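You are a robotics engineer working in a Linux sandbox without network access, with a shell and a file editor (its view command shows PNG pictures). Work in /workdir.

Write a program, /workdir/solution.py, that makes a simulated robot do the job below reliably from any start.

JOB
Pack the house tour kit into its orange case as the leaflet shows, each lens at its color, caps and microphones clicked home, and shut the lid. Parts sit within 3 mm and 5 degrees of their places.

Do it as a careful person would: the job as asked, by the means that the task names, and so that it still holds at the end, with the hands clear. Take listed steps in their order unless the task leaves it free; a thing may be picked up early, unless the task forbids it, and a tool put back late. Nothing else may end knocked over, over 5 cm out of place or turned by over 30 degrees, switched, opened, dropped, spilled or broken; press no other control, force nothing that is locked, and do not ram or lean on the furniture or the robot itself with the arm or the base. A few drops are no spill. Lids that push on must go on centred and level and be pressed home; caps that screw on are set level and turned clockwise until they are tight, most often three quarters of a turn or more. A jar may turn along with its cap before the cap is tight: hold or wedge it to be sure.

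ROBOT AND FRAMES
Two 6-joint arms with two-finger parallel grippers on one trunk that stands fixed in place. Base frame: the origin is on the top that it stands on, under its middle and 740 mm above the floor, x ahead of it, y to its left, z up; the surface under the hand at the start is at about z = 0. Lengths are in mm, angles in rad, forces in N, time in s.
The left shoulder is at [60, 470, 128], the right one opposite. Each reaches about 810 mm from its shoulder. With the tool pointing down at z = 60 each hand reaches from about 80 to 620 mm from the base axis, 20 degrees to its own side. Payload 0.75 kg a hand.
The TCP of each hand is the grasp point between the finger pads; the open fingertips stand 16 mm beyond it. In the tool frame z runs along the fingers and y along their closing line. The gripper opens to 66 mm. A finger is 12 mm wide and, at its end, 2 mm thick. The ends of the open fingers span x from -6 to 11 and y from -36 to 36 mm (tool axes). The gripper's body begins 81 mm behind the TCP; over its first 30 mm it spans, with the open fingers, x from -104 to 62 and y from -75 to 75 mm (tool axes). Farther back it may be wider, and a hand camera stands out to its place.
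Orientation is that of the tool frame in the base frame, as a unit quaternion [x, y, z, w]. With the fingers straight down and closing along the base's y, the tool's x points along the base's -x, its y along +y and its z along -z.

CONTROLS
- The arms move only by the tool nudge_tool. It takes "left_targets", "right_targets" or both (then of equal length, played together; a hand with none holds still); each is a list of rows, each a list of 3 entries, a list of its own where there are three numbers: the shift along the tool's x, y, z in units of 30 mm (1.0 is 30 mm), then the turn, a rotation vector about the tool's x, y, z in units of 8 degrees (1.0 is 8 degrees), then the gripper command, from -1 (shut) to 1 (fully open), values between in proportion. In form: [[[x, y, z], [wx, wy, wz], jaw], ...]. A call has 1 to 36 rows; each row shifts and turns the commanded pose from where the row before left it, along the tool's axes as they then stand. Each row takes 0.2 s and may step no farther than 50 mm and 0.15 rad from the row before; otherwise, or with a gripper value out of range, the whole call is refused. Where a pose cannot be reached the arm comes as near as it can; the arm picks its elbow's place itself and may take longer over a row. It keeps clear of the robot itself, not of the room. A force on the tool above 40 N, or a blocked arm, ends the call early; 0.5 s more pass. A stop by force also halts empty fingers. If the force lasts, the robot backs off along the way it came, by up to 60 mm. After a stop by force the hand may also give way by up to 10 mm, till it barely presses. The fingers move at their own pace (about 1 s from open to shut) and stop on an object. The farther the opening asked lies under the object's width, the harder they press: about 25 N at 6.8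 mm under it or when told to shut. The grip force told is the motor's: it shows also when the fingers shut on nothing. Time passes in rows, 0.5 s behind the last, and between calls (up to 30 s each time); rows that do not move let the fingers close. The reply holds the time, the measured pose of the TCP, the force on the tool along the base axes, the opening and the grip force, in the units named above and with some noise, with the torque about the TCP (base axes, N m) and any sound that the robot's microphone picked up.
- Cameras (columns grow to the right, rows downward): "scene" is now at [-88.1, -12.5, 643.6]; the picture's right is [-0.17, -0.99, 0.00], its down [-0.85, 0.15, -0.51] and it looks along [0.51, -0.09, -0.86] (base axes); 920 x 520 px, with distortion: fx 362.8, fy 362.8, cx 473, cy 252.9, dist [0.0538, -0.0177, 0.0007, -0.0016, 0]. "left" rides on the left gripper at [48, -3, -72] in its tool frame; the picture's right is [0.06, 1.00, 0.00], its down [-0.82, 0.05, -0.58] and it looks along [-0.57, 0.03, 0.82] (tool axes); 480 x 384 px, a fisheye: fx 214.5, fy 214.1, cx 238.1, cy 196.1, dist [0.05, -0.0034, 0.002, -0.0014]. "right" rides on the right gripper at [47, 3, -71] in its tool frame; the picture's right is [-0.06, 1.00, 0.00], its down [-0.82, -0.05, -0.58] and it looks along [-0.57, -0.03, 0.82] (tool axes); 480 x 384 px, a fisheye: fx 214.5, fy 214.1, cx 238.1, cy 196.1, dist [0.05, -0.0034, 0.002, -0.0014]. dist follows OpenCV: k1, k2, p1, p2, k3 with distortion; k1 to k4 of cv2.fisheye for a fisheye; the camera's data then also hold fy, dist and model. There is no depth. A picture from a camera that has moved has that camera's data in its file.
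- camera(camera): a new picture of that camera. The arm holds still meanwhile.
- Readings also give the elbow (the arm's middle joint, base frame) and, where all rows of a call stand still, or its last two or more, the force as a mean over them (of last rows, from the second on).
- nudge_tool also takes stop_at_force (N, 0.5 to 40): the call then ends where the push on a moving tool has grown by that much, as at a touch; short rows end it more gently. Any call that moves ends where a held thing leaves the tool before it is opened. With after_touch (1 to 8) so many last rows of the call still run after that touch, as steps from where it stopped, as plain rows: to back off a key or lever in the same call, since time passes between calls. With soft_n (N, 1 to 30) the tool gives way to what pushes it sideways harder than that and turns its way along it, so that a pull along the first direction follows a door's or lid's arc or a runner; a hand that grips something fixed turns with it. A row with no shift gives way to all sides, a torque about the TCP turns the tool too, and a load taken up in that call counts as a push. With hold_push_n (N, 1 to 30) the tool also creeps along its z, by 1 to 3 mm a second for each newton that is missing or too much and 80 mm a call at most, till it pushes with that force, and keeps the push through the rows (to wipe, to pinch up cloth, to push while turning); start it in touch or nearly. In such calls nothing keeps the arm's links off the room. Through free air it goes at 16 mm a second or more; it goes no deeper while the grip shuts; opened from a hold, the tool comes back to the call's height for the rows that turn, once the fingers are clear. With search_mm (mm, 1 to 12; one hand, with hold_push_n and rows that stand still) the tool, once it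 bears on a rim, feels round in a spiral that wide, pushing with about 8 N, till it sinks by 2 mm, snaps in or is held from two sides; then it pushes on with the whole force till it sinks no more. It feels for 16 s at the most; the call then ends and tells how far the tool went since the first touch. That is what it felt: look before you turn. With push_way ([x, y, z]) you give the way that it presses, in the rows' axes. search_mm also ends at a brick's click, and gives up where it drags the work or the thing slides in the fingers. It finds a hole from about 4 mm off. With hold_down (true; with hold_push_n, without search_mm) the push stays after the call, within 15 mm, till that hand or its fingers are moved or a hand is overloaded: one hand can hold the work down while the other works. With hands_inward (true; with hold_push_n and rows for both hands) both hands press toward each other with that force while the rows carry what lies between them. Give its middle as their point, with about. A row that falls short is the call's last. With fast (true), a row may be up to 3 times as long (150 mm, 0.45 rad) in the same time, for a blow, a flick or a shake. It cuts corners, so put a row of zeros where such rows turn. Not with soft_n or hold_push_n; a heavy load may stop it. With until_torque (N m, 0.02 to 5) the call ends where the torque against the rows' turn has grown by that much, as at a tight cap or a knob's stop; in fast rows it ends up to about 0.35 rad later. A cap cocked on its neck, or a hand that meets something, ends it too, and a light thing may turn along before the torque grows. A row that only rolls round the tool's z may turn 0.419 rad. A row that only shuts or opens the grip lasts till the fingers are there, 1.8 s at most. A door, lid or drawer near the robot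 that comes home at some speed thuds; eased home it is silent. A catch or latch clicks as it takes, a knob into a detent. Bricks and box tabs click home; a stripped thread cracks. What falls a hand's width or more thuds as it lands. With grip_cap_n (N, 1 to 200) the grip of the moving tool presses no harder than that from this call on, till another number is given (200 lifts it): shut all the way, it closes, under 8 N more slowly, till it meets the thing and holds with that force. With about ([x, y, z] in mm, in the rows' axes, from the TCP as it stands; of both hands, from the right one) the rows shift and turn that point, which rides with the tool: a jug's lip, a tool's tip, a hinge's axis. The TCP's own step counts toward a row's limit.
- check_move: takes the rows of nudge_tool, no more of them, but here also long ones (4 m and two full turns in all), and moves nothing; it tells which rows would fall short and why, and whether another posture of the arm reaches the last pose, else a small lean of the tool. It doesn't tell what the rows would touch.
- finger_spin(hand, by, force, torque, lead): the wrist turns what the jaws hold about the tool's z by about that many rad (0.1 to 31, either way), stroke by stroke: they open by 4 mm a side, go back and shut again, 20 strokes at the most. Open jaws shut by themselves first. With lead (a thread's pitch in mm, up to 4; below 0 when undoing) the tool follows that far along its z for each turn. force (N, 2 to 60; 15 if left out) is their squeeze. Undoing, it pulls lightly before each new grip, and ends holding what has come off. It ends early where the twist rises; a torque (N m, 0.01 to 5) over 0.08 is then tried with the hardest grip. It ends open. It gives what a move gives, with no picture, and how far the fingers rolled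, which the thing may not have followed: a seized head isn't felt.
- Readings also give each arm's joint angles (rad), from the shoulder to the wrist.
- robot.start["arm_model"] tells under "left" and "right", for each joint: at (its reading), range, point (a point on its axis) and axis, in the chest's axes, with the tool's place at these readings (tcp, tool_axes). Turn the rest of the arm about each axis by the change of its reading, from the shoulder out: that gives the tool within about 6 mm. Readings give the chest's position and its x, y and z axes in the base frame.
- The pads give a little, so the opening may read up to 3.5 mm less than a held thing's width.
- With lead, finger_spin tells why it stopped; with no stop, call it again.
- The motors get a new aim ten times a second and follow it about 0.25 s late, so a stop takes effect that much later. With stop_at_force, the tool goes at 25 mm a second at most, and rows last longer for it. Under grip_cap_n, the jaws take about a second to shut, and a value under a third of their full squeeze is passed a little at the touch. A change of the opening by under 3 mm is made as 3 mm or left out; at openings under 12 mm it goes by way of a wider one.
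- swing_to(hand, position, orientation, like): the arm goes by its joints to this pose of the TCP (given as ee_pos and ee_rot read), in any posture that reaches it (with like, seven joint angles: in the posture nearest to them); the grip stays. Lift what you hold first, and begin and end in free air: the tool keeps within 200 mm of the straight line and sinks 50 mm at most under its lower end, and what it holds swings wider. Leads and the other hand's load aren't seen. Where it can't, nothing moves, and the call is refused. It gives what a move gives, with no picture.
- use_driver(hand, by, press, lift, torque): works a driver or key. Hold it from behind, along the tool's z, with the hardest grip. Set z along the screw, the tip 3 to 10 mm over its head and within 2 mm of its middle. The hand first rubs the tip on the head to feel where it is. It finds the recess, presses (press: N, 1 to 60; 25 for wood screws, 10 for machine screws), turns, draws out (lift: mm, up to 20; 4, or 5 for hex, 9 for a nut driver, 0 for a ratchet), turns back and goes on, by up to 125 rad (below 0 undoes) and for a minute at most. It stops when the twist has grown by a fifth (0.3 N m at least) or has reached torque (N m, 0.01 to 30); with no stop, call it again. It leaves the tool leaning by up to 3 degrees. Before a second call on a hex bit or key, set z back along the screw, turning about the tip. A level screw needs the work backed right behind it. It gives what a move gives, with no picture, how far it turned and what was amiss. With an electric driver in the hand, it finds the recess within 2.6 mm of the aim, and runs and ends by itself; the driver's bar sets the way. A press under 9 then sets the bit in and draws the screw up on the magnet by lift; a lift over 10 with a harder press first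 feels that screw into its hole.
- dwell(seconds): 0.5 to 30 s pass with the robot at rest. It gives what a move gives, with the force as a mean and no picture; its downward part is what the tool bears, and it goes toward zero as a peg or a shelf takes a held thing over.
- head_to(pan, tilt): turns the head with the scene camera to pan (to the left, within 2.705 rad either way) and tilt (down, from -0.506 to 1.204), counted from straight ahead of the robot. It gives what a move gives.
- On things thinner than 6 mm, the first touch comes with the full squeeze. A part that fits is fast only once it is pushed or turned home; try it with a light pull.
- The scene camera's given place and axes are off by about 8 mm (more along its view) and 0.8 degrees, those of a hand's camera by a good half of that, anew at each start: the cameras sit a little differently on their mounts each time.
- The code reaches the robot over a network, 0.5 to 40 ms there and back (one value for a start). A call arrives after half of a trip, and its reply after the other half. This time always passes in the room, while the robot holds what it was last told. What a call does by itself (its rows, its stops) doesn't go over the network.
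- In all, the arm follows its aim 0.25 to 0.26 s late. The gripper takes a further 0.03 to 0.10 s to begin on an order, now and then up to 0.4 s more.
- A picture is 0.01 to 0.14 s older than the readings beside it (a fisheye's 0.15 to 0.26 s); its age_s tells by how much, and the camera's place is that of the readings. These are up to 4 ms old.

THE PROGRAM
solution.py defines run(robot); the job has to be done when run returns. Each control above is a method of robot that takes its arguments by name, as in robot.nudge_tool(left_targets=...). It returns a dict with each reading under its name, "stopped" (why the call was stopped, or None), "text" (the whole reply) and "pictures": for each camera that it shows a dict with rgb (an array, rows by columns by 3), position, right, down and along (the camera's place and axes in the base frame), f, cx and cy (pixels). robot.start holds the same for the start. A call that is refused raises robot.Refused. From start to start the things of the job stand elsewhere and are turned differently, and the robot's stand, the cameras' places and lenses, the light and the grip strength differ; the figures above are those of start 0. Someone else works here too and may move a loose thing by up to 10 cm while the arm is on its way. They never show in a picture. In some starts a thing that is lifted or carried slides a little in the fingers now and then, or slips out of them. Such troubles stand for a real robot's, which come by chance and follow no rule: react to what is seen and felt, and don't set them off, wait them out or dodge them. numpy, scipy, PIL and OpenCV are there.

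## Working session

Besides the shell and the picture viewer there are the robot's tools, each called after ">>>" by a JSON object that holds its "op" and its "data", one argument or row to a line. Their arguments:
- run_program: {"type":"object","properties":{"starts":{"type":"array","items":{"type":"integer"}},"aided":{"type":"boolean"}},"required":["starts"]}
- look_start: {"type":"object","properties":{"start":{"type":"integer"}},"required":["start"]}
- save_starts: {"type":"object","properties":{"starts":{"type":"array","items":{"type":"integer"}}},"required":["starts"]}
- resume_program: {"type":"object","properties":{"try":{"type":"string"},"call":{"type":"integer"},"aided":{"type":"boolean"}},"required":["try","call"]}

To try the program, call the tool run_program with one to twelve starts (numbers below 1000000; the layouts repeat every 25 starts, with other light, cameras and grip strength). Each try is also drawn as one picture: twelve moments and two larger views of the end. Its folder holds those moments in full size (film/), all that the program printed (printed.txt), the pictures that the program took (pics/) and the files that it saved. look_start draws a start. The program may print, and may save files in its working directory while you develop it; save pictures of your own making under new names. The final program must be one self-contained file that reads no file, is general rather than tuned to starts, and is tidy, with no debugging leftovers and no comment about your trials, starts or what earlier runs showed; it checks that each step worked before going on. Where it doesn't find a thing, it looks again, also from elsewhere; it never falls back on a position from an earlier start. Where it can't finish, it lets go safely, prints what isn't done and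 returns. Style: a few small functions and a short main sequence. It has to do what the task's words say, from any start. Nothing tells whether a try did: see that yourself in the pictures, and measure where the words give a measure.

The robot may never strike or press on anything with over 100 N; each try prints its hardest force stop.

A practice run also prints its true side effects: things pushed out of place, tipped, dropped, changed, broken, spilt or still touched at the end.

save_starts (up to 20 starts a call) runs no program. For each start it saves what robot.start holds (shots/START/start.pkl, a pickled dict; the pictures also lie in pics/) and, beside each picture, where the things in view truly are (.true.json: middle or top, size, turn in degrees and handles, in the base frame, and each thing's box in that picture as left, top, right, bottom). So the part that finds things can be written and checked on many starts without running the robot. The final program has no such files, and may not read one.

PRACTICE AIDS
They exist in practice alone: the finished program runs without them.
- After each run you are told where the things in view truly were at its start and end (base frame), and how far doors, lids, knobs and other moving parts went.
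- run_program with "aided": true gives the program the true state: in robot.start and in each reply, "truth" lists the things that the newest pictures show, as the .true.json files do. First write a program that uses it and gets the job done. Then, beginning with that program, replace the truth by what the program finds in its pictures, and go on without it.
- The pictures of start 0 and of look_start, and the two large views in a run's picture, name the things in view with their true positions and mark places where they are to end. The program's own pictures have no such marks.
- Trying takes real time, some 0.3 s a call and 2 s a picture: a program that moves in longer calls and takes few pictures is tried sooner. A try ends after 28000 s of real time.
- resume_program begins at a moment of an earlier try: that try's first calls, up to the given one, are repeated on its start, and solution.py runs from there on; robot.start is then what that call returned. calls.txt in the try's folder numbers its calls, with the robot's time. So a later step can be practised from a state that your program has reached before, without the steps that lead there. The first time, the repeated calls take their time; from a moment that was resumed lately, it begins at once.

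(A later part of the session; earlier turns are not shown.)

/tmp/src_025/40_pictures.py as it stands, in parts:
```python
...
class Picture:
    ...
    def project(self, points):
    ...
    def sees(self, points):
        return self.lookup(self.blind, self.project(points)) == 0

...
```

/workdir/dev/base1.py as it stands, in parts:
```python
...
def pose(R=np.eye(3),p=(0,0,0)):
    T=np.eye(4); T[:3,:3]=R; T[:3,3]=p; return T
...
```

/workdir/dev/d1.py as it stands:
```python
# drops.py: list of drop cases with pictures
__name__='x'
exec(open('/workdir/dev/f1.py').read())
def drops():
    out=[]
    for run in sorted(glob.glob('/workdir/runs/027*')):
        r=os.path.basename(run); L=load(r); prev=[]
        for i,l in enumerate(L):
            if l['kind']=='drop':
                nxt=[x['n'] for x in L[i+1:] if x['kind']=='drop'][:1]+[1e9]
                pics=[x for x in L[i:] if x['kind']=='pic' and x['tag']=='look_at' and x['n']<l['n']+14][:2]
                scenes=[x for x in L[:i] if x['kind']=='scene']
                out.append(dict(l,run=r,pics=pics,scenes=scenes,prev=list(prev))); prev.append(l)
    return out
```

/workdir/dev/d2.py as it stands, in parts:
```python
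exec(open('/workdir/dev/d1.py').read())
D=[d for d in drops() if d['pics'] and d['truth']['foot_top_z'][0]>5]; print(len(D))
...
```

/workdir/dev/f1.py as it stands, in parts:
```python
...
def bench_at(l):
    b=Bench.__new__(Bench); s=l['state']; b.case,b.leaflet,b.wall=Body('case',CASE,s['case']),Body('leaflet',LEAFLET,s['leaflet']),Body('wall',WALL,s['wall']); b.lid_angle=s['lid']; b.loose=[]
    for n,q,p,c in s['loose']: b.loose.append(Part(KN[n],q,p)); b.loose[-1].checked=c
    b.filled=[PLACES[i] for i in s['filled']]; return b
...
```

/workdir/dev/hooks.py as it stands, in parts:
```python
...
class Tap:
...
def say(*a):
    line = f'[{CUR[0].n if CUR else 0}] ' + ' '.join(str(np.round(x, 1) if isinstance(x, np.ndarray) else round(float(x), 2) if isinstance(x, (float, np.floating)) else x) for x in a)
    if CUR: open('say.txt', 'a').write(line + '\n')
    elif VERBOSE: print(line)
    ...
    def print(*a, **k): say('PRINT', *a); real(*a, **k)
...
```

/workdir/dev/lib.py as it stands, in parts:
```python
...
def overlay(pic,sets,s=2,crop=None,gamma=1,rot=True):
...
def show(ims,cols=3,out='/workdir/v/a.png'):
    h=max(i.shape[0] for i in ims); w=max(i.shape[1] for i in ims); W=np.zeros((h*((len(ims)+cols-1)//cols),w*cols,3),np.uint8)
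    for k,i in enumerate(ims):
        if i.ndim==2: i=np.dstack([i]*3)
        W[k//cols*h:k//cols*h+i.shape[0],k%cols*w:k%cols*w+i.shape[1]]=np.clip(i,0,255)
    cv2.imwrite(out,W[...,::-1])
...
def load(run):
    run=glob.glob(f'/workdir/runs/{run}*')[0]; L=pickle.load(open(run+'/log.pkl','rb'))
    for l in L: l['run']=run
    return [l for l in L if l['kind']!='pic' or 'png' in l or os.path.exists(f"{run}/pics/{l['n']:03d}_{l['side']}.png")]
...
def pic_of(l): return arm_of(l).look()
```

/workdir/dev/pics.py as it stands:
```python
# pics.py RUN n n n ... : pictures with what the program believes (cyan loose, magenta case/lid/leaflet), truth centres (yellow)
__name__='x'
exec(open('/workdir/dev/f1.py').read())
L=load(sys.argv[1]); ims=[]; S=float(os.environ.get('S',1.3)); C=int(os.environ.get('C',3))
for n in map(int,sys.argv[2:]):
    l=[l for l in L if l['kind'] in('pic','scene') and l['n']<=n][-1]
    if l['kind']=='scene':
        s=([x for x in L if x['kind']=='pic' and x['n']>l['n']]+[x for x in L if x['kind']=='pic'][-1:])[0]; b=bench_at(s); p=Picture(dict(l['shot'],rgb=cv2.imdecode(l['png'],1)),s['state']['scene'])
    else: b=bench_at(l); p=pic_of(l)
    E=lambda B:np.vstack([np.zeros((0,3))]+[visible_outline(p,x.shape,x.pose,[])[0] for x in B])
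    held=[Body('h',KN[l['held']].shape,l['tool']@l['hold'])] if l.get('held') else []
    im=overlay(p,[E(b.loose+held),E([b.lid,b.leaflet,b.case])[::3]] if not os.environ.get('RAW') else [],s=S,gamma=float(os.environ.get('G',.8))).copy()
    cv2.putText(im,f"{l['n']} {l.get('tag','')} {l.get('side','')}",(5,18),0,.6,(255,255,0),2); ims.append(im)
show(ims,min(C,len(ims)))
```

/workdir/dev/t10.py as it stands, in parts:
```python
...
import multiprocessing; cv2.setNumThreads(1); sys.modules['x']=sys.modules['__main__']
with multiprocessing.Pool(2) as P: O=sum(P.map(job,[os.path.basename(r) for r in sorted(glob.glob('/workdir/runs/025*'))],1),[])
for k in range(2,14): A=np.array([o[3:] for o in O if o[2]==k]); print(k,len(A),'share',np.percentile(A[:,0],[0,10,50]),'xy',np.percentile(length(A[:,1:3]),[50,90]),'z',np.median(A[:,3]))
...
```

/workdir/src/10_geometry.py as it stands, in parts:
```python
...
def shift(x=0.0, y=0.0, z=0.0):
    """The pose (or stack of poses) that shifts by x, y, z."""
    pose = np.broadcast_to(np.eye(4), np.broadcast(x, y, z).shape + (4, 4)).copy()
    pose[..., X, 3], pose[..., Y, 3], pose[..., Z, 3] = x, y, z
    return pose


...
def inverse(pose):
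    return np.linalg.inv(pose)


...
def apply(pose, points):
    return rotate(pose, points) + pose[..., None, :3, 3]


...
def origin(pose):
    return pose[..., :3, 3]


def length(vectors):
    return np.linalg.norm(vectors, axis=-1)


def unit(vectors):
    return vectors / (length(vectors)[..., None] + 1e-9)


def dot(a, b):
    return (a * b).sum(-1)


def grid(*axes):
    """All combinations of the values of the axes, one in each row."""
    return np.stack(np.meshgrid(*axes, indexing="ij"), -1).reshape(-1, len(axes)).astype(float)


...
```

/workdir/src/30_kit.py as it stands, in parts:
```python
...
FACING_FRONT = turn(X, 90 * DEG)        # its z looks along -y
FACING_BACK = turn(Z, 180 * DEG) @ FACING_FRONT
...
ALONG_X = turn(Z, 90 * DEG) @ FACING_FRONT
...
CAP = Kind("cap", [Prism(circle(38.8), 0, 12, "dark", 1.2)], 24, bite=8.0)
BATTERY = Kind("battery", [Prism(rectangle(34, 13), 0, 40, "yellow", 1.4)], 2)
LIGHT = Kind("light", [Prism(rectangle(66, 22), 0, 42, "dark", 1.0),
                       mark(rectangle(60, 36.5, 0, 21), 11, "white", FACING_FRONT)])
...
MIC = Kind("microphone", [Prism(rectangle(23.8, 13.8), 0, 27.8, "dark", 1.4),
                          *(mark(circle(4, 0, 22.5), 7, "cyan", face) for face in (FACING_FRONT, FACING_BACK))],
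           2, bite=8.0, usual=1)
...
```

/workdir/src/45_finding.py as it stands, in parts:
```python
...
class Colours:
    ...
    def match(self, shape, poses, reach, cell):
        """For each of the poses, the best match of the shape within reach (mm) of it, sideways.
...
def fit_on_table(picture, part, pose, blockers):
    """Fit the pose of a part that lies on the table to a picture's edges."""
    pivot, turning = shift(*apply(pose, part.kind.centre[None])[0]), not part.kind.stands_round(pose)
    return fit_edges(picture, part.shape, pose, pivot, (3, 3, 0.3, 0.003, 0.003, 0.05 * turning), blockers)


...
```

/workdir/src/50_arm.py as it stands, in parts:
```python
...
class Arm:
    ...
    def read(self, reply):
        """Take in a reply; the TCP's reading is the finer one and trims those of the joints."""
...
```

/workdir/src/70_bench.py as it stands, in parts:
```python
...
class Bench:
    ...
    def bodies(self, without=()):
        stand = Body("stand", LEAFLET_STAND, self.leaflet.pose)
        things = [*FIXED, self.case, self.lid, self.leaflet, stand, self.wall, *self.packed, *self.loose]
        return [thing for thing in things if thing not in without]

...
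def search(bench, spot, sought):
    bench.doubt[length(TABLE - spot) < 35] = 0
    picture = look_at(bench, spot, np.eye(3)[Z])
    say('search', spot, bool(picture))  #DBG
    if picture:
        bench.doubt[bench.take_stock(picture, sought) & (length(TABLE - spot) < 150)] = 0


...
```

```bash
cd /workdir && cat > dev/st.py <<'EOF'
import sys,glob,re,collections,numpy as np
F=collections.defaultdict(list); B=collections.defaultdict(list); N=collections.defaultdict(list); S=collections.defaultdict(list); M=collections.defaultdict(list); I=collections.defaultdict(list)
for pat in sys.argv[1:]:
  for f in glob.glob(f'/workdir/runs/{pat}*/say.txt'):
    for l in open(f):
        if 'MOVE' in l: k=re.search(r'MOVE (.*?) (left|right)',l).group(1); k='lens' if 'lens' in k else k; n=0
        t=re.search(r' T (\S+) (\S+) z',l); t=t and (float(t.group(1)),float(t.group(2)))
        b=re.search(r'\[\s*(\S+)\s+(\S+)\s+\S+\s+\S+\s+\S+\s+\S+\s*\] T',l); b=b and (float(b.group(1)),float(b.group(2)))
        if 'OFFER' in l:
            n+=1; ob=b
            if n==1 and t: F[k].append(np.subtract(t,b))
        if 'MISSED' in l and b: M[k].append(np.subtract(b,ob))
        if '] IN' in l and b: I[k].append(b)
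        if 'BOTTOM' in l: N[k].append(n)
        if 'SITS' in l and t: B[k].append(t)
for k in F: print(f'{k:11}',len(F[k]),'belief err',np.mean(F[k],0).round(1),np.std(F[k],0).round(1),'final',np.mean(B[k],0).round(1),np.std(B[k],0).round(1),'believed in',np.mean(I[k],0).round(1),np.std(I[k],0).round(1),'tries',round(np.mean(N[k]),2),'drift',np.abs(M[k] or [[0,0]]).mean(0).round(1))
EOF
python3 dev/st.py 028 025; grep -A75 "^\[680\] MOVE" runs/028_start200/say.txt | sed 's/  */ /g' | grep -v "home" | tail -42 | cut -c1-120
```

```text
[708] sink 7.5 [-0. 0. -6.7] 3.1 
[709] sink 10.0 [ 0.2 -0. -6.9] 12.2 
[709] MISSED [-0.2 -0. -1.9 0. 0.2 0.1] T -0.3 0.2 z13.0 yaw 0 tilt 0
[712] case 0 0.75 [-0.1 -0.2 -0.2]
[712] case 9 0.76 [-0.1 -0.2 -0.2]
[712] case 36 0.76 [-0.1 -0.2 -0.2]
[714] OFFER (1.2, 0) [-1.5 0.3 5.2 0. -0. -0.1] T -1.3 1.2 z20.0 yaw 0 tilt 0
[715] sink 2.5 [ 0.3 0.5 -2.2] 0.9 
[716] sink 5.0 [-0. -0.3 -5.1] 0.9 
[717] sink 7.5 [-0.1 0.1 -6.1] 8.8 
[717] MISSED [-1.6 0.3 -0.9 0. 0. 0. ] T -1.3 1.2 z14.0 yaw 0 tilt 0
[720] case 0 0.75 [ 0.3 0.1 -0.1]
[720] case 9 0.78 [ 0.2 0.1 -0.1]
[720] case 36 0.76 [ 0.3 0.1 -0.1]
[722] OFFER (-1.2, 0) [1.2 0.4 5. 0. 0.1 0.3] T 0.7 1.2 z19.0 yaw 0 tilt 0
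[723] sink 2.5 [-0.2 -0.3 -2.1] 0.2 
[724] sink 5.0 [ 0.2 0.5 -4.9] 0.9 
[725] sink 7.5 [ 0. 0.2 -7.2] -0.2 
[726] sink 10.0 [ 0.3 0.4 -9.6] 0.5 
[727] sink 12.5 [ 0.1 0.2 -11.9] 0.3 
[728] sink 15.0 [ 0.1 0. -14.3] 0.5 
[729] sink 17.5 [ -0. -0. -17.1] -0.3 
[730] sink 20.0 [ 0.2 0.1 -18.3] 4.9 
[731] sink 22.5 [ 0.3 0.3 -18.5] 11.6 
[731] IN [ 0.8 0.7 -13.6 0. 0.2 0.1] T 0.7 1.2 z1.0 yaw 0 tilt 0
[732] HEARD heard: snap
[732] sink 2.5 [-0.3 0.2 -1.1] 15.3 heard: snap
[732] BOTTOM -0.7 True T 0.7 1.2 z0.0 yaw 0 tilt 0
[735] SITS 0.91 [0.1 0.5 1.1] T 0.7 1.2 z0.0 yaw 0 tilt 0
[735] lowest 3 8.46 right
[738] lid 0.78 [ 0.2 -0.5 3.9]
[740] sink 4.0 [ 0. -0.2 -5.8] -0.3 
[741] sink 8.0 [-0. 0.1 -9.3] 0.1 
[742] sink 9.2 [ -0.4 -0. -11.1] -0.4 
[745] lid [1.8 0.2 0.3] 59.8
[746] lid [2.6 0.2 2.9] 59.9
[747] lid [ 0.1 0.3 -1.4] 59.8
[748] sink 2.5 [ 0. 0. -1.8] -0.9 
[749] sink 5.0 [-0.6 0.1 -4.5] -0.6 
[750] HEARD heard: click
[750] sink 7.5 [-0.7 0. -6.6] 1.1 heard: click
[750] lid end [ -0.3 -100.2 58.2] 59.9Traceback (most recent call last):
  File "/workdir/dev/st.py", line 8, in <module>
    b=re.search(r'\[\s*(\S+)\s+(\S+)\s+\S+\s+\S+\s+\S+\s+\S+\s*\] T',l); b=b and (float(b.group(1)),float(b.group(2)))
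                                                                                  ~~~~~^^^^^^^^^^^^
ValueError: could not convert string to float: '132]'
```

```bash
cd /workdir && sed -i "s/b=re.search(r'\\\\\[\\\\s\*/b=re.search(r' \\\\[\\\\s*/" dev/st.py && python3 dev/st.py 028 025
```

```text
tripod      23 belief err [ 2.3 -0.3] [0.8 0.5] final [2.3 0.2] [0.6 0.5] believed in [0.  0.3] [0.9 0.5] tries 1.65 drift [0.7 0.6]
camera      24 belief err [-0.1 -0.4] [0.4 0.8] final [-0.2  0.3] [0.5 0.6] believed in [-0.2  0.6] [0.4 1. ] tries 1.0 drift [0. 0.]
light       24 belief err [ 0.2 -0.2] [0.6 0.4] final [-0.1  0.2] [0.5 0.5] believed in [-0.5  0.3] [0.7 0.4] tries 1.17 drift [0.4 0.6]
battery     42 belief err [ 0.  -0.2] [1.  0.7] final [-0.4  0.3] [0.6 0.8] believed in [-0.8  0.3] [0.7 0.5] tries 1.07 drift [2.4 1. ]
lens        72 belief err [0.1 0.1] [0.7 0.7] final [0.3 0.1] [0.6 0.6] believed in [0.4 0. ] [0.6 0.6] tries 1.08 drift [0.9 0.4]
cap         70 belief err [0.1 0.1] [0.8 0.7] final [0.4 0.2] [0.5 0.6] believed in [0.6 0.1] [0.6 0.6] tries 1.04 drift [0.9 0.2]
charger     23 belief err [-0.6 -0. ] [2.3 0.5] final [-0.3  0. ] [0.5 0.7] believed in [-0.3  0.1] [0.5 0.4] tries 1.22 drift [1.9 1.3]
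microphone  46 belief err [ 0. -0.] [1.1 0.6] final [-0.3  0.1] [0.7 0.8] believed in [-0.4  0.4] [1.1 0.5] tries 2.31 drift [0.6 0.6]
```

```bash
cd /workdir && S=1.2 C=3 python3 dev/pics.py 028_start209 316 326 330 333; python3 - <<'EOF'
exec(open('/workdir/dev/all.py').read())
L=load('028_start209')
for l in L:
    if l['kind']=='call' and 318<=l['n']<=322: print(l['n'],l['args'],l['reply']['right_ee_pos'],l['reply']['t'])
EOF
```

```text
318 {'right_targets': 1} [523.6, -424.6, 47.0] 523.0
319 {'right_targets': 1} [523.6, -424.6, 47.0] 523.7
320 {'right_targets': 8} [523.3, -424.0, 87.5] 525.8
321 {'right_targets': 28} [488.7, -170.1, 260.3] 528.6
322 {'right_targets': 1} [488.2, -169.2, 260.4] 529.3
```

View /workdir/v/a.png

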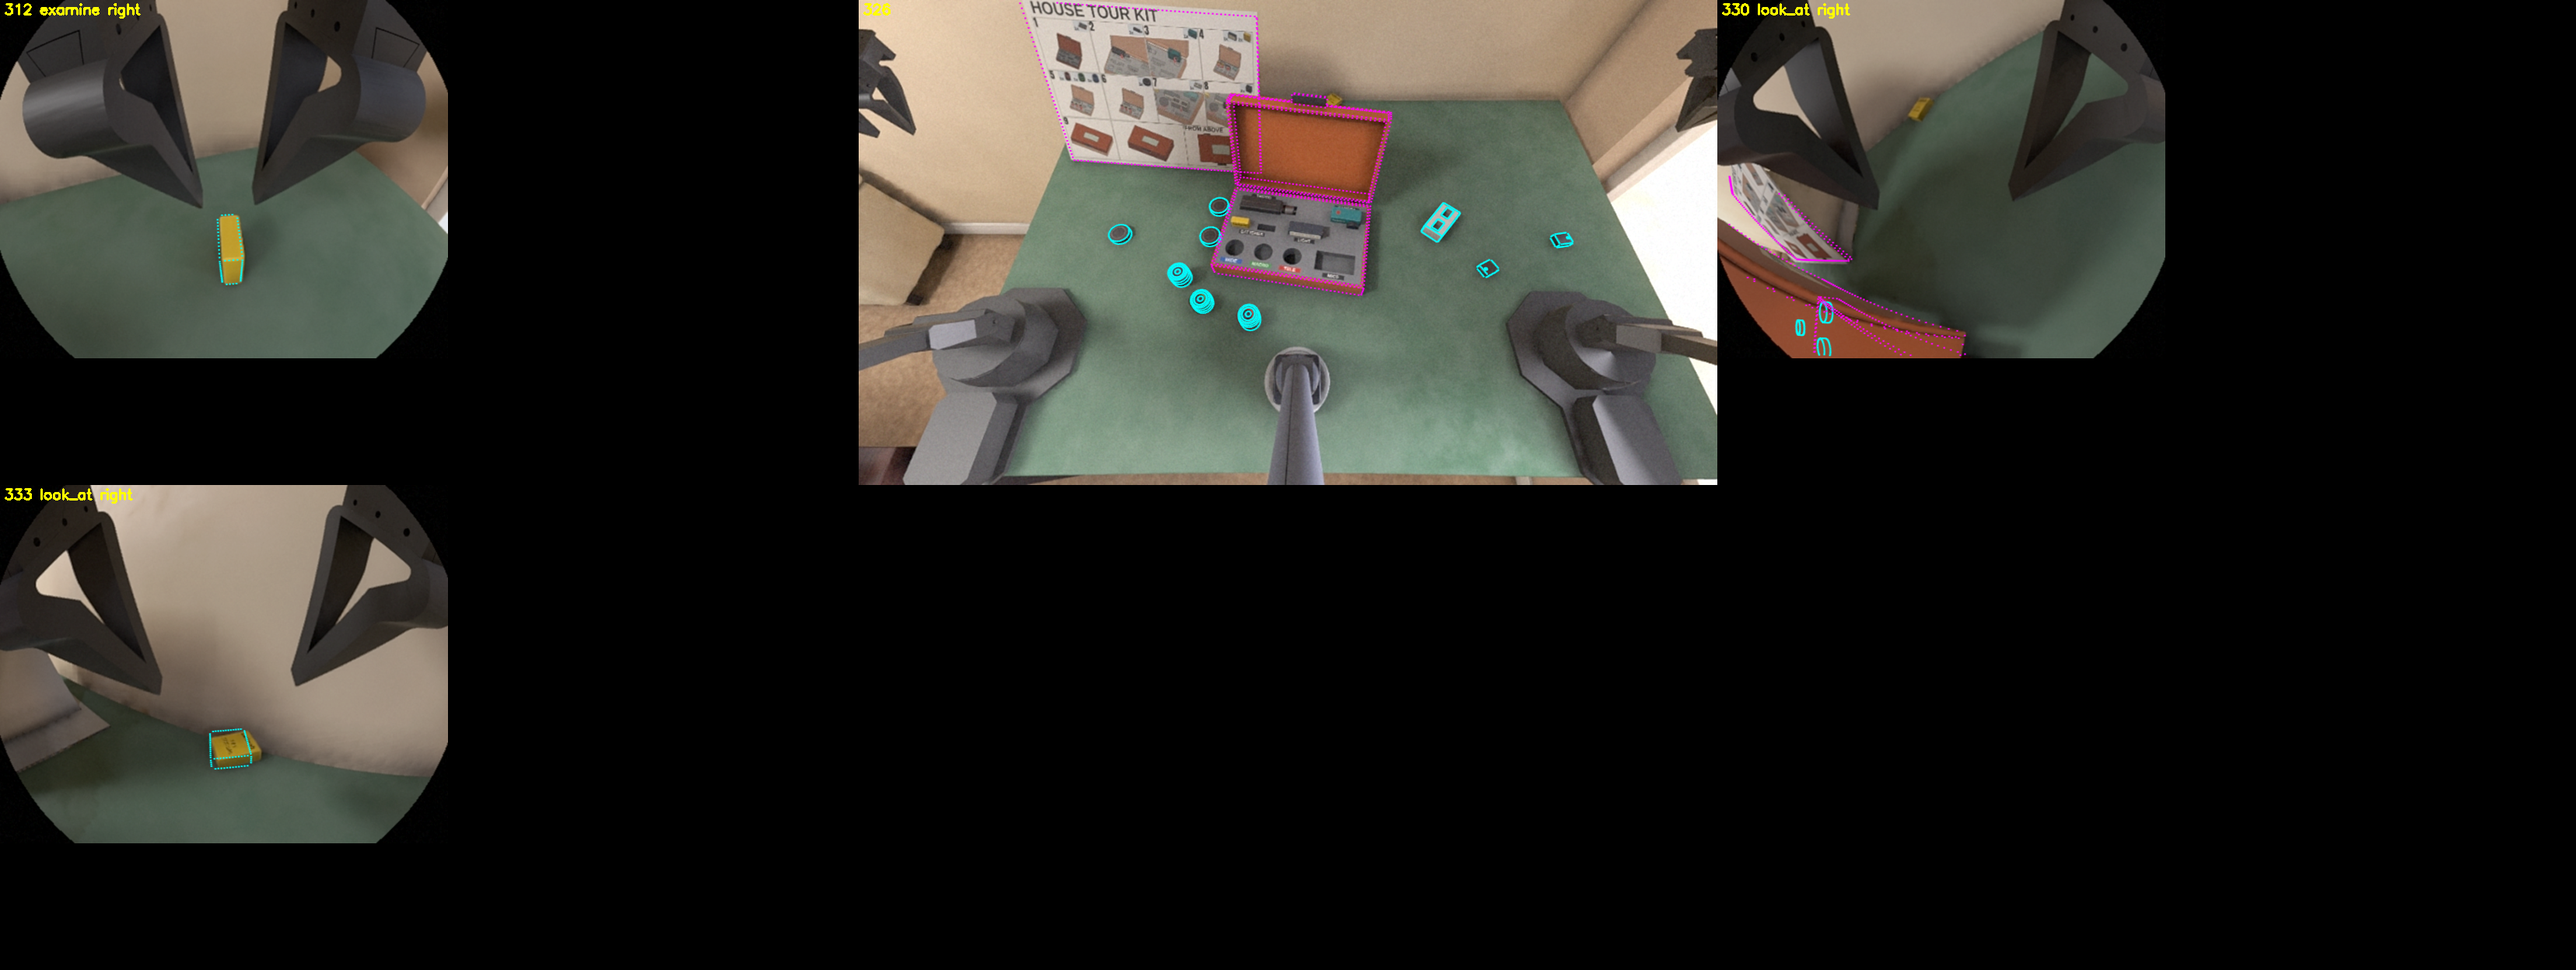

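```bash
cd /workdir && cat > dev/slips.py <<'EOF'
exec(open('/workdir/dev/all.py').read())
import re
for run in sorted(glob.glob('/workdir/runs/02[2-9]*')+glob.glob('/workdir/runs/03*')):
    if not os.path.exists(run+'/say.txt') or not any(a in run for a in sys.argv[1:]): continue
    T=open(run+'/say.txt').read().split('\n'); ev=[]
    for l in T:
        m=re.match(r'\[(\d+)\]',l)
        if m and '] grip ' in l: g=int(m.group(1))
        if m and 'MOVE' in l: k=l.split('MOVE ')[1][:12]
        if m and 'PRINT' in l and ('left the tool' in l or 'slipped' in l): ev.append((g,int(m.group(1)),k,'stop' if 'left the' in l else 'check'))
    if not ev: continue
    L=load(os.path.basename(run)); C={l['n']:l for l in L if l['kind']=='call'}
    for g,n,k,how in ev:
        side='left' if 'left_targets' in C[n]['args'] else 'right'; p=np.array(C[n]['reply'][side+'_ee_pos']); case=[l for l in L if l['kind']=='pic' and l['n']<=n][-1]['state']['case']
        print(run[-12:],k,how,'dt',round(C[n]['reply']['t']-C[g]['reply']['t'],1),'calls',n-g,'in case frame',apply(inverse(case),p[None])[0].round())
EOF
python3 dev/slips.py 022 025 028
```

```text
022_start105 battery righ stop dt 4.3 calls 3 in case frame [ 15. 294. 244.]
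022_start113 camera right stop dt 6.4 calls 3 in case frame [142.  24. 148.]
025_start126 camera right stop dt 4.5 calls 2 in case frame [107.  39. 113.]
025_start126 camera right stop dt 17.5 calls 15 in case frame [94. 44. 69.]
025_start126 light right  stop dt 1.7 calls 1 in case frame [242. 261.  78.]
025_start139 battery righ stop dt 5.6 calls 2 in case frame [108.  13. 157.]
025_start140 tripod left  stop dt 4.8 calls 2 in case frame [-228.   77.  149.]
025_start140 tripod left  stop dt 4.2 calls 2 in case frame [-231.   79.  135.]
025_start140 battery righ stop dt 4.6 calls 2 in case frame [202. -13. 133.]
025_start144 red lens lef stop dt 4.1 calls 2 in case frame [-200.  228.  239.]
028_start204 green lens l stop dt 1.7 calls 1 in case frame [-305.  104.   73.]
028_start204 charger righ stop dt 1.4 calls 1 in case frame [ 363. -171.   74.]
028_start209 battery righ stop dt 4.9 calls 2 in case frame [132. 246. 261.]
028_start209 microphone r stop dt 4.3 calls 2 in case frame [177. 106. 201.]
028_start219 tripod left  stop dt 1.7 calls 1 in case frame [112. 291.  71.]
```

```bash
cd /workdir && cat > dev/d3.py <<'EOF'
exec(open('/workdir/dev/d1.py').read())
name=sys.argv[1]; ims=[]; R=int(sys.argv[2])
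for spec in sys.argv[3:]:
    run,ns=spec.split(':'); L=load(run)
    for n in map(int,ns.split(',')):
        l=[l for l in L if l['kind']=='pic' and l['n']<=n][-1]; p=pic_of(l); T=[t for t in l['truth'] if t['name']==name]
        if not T: continue
        t=min(T,key=lambda t:length(np.array(t['centre'])-p.eye)); im=overlay(p,[],s=200/R,crop=(t['centre'],R),gamma=.55).copy(); cv2.putText(im,f"{run[-3:]} {l['n']} tilt {t['tilt']} yaw {t['yaw']}",(5,18),0,.6,(255,255,0),2); ims.append(im)
show(ims,4)
EOF
grep -E "examine|inspected tripod|SITS" runs/028_start219/say.txt | head -6; grep -E "examine|inspected tripod|SITS" runs/025_start140/say.txt | head -9;  python3 dev/d3.py 'folded tripod' 75 028_start219:45,49,67,71,95 027_start156:140,143 027_start173:253,256 028_start200:44,48,140
```

```text
[43] inspected tripod 0.82 E -6 1 -0 y1
[46] examine 0.78 1.5 E -7 1 -1 y2
[67] inspected tripod 0.71 E -9 1 -0 y-105 TILT
[71] examine 0.86 1.6 E -8 1 0 y-105 TILT
[116] SITS 0.83 [ 0.1  0.4 -0.4] T 1.9 -0.1 z0.0 yaw 0 tilt 90
[124] examine 0.87 0.4 E 0 -0 -1 y2
[76] inspected tripod 0.82 E -10 5 -0 y-1
[79] examine 0.88 0.74 2.4 E -11 4 -1 y0
[95] inspected tripod 0.8 E -8 6 -0 y-0
[98] examine 0.88 0.79 1.1 E -9 5 -1 y-0
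[115] inspected tripod 0.78 E -9 3 -0 y-150 TILT
[118] examine 0.86 0.78 2.0 E -8 2 -1 y-149 TILT
[150] SITS 0.59 [ 0.1  0.3 -0.9] T 2.4 1.2 z0.0 yaw 0 tilt 90
[156] examine 0.89 0.78 1.4 E -2 3 -1 y0
[195] SITS 0.87 [-0.4  0.2 -1.3] T -0.4 -0.4 z0.0 yaw 0 tilt 0
```

View /workdir/v/a.png

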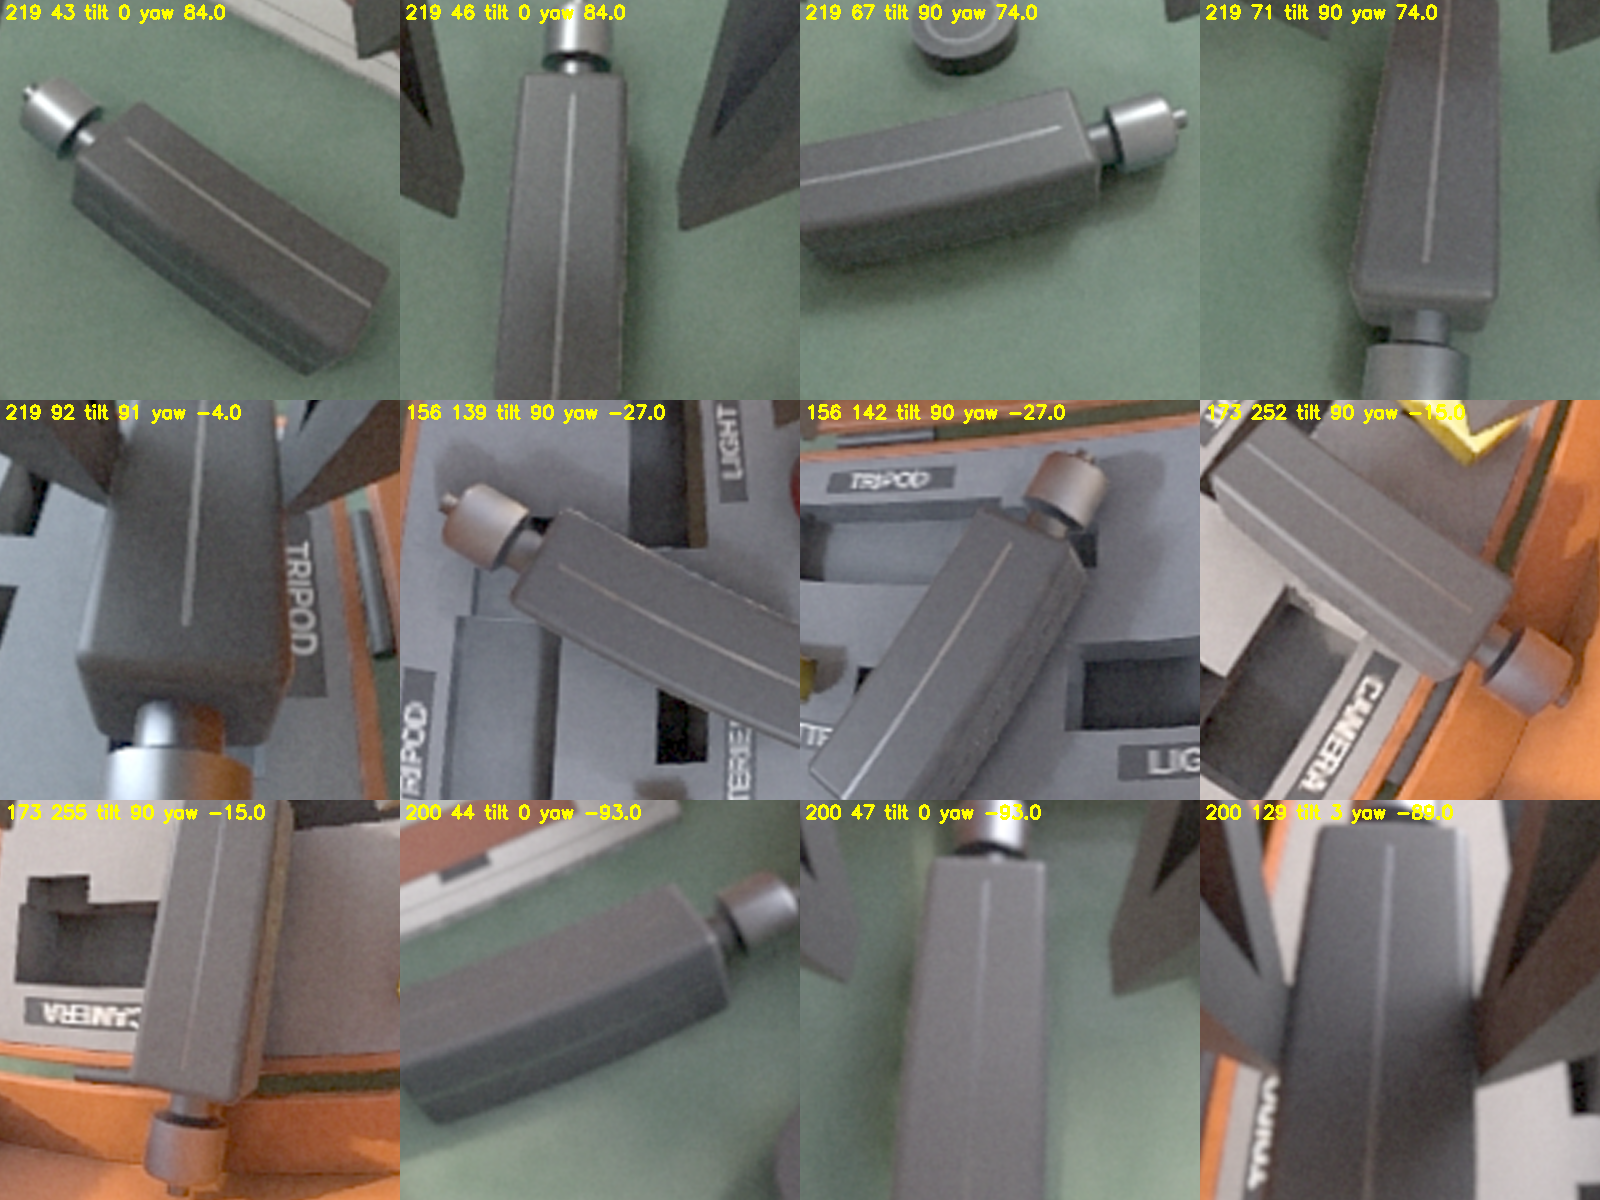

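```bash
cd /workdir && cat > dev/d4.py <<'EOF'
exec(open('/workdir/dev/d1.py').read())
# mean rectified faces from close-ups of upright parts
import collections
F=collections.defaultdict(list); K=0.125
def faces(kind):
    sx,sy,sz=kind.size
    if kind.round: return {'top':(shift(z=sz),sx,sy)}
    return {'front':(shift(0,-sy/2,sz/2)@FACING_FRONT,sx,sz),'back':(shift(0,sy/2,sz/2)@FACING_BACK,sx,sz),'top':(shift(z=sz),sx,sy),'side':(shift(sx/2,0,sz/2)@ALONG_X,sy,sz)}
for run in sorted(glob.glob('/workdir/runs/028*'))+sorted(glob.glob('/workdir/runs/025*')):
    L=load(os.path.basename(run)); P=[l for l in L if l['kind']=='pic']
    for l,nx in zip(P,P[1:]):
        if l['tag'] not in('look_at','examine'): continue
        b=bench_at(l); p=None
        for part in b.loose:
            if part.kind in (BATTERY,LIGHT,CAP,MIC) and length(part.centre-origin(l['pose']))<200 and (part.pose[2,2]>.9 or part.kind is MIC):
                p=p or pic_of(l); pose,share=fit_on_table(p,part,part.pose,b.bodies([part]))
                if share<.8: continue
                for name,(T,w,h) in faces(part.kind).items():
                    T=pose@T; c=dot(unit(p.eye-origin(T)),T[:3,2])
                    if c>.4:
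                        g=grid(np.arange(h/2,-h/2,-K),np.arange(-w/2,w/2,K),[0])[:,[1,0,2]].reshape(-1,len(np.arange(-w/2,w/2,K)),3); W=apply(T,g.reshape(-1,3)).reshape(g.shape)
                        if p.sees(W).mean()>.98: F[part.name,name].append((c/length(p.eye-origin(T)),cv2.remap(p.rgb,p.project(W).astype(np.float32),None,cv2.INTER_CUBIC)))
ims=[]
for k,v in sorted(F.items()):
    v=[x[1] for x in sorted(v,key=lambda x:-x[0])]; print(k,len(v)); m=np.mean([x/x.mean() for x in v[:14]],0); m=(255*(m/np.percentile(m,99.5)).clip(0,1)).astype(np.uint8).copy(); cv2.putText(m,' '.join(k),(2,12),0,.4,(0,255,255),1); ims.append(m)
show(ims,4)
EOF
python3 dev/d4.py
```

```text
('battery', 'back') 28
('battery', 'front') 54
('battery', 'side') 2
('battery', 'top') 157
('cap', 'top') 129
('light', 'back') 2
('light', 'front') 1
('light', 'side') 1
('light', 'top') 26
('microphone', 'back') 2
('microphone', 'front') 101
('microphone', 'side') 20
('microphone', 'top') 53
```

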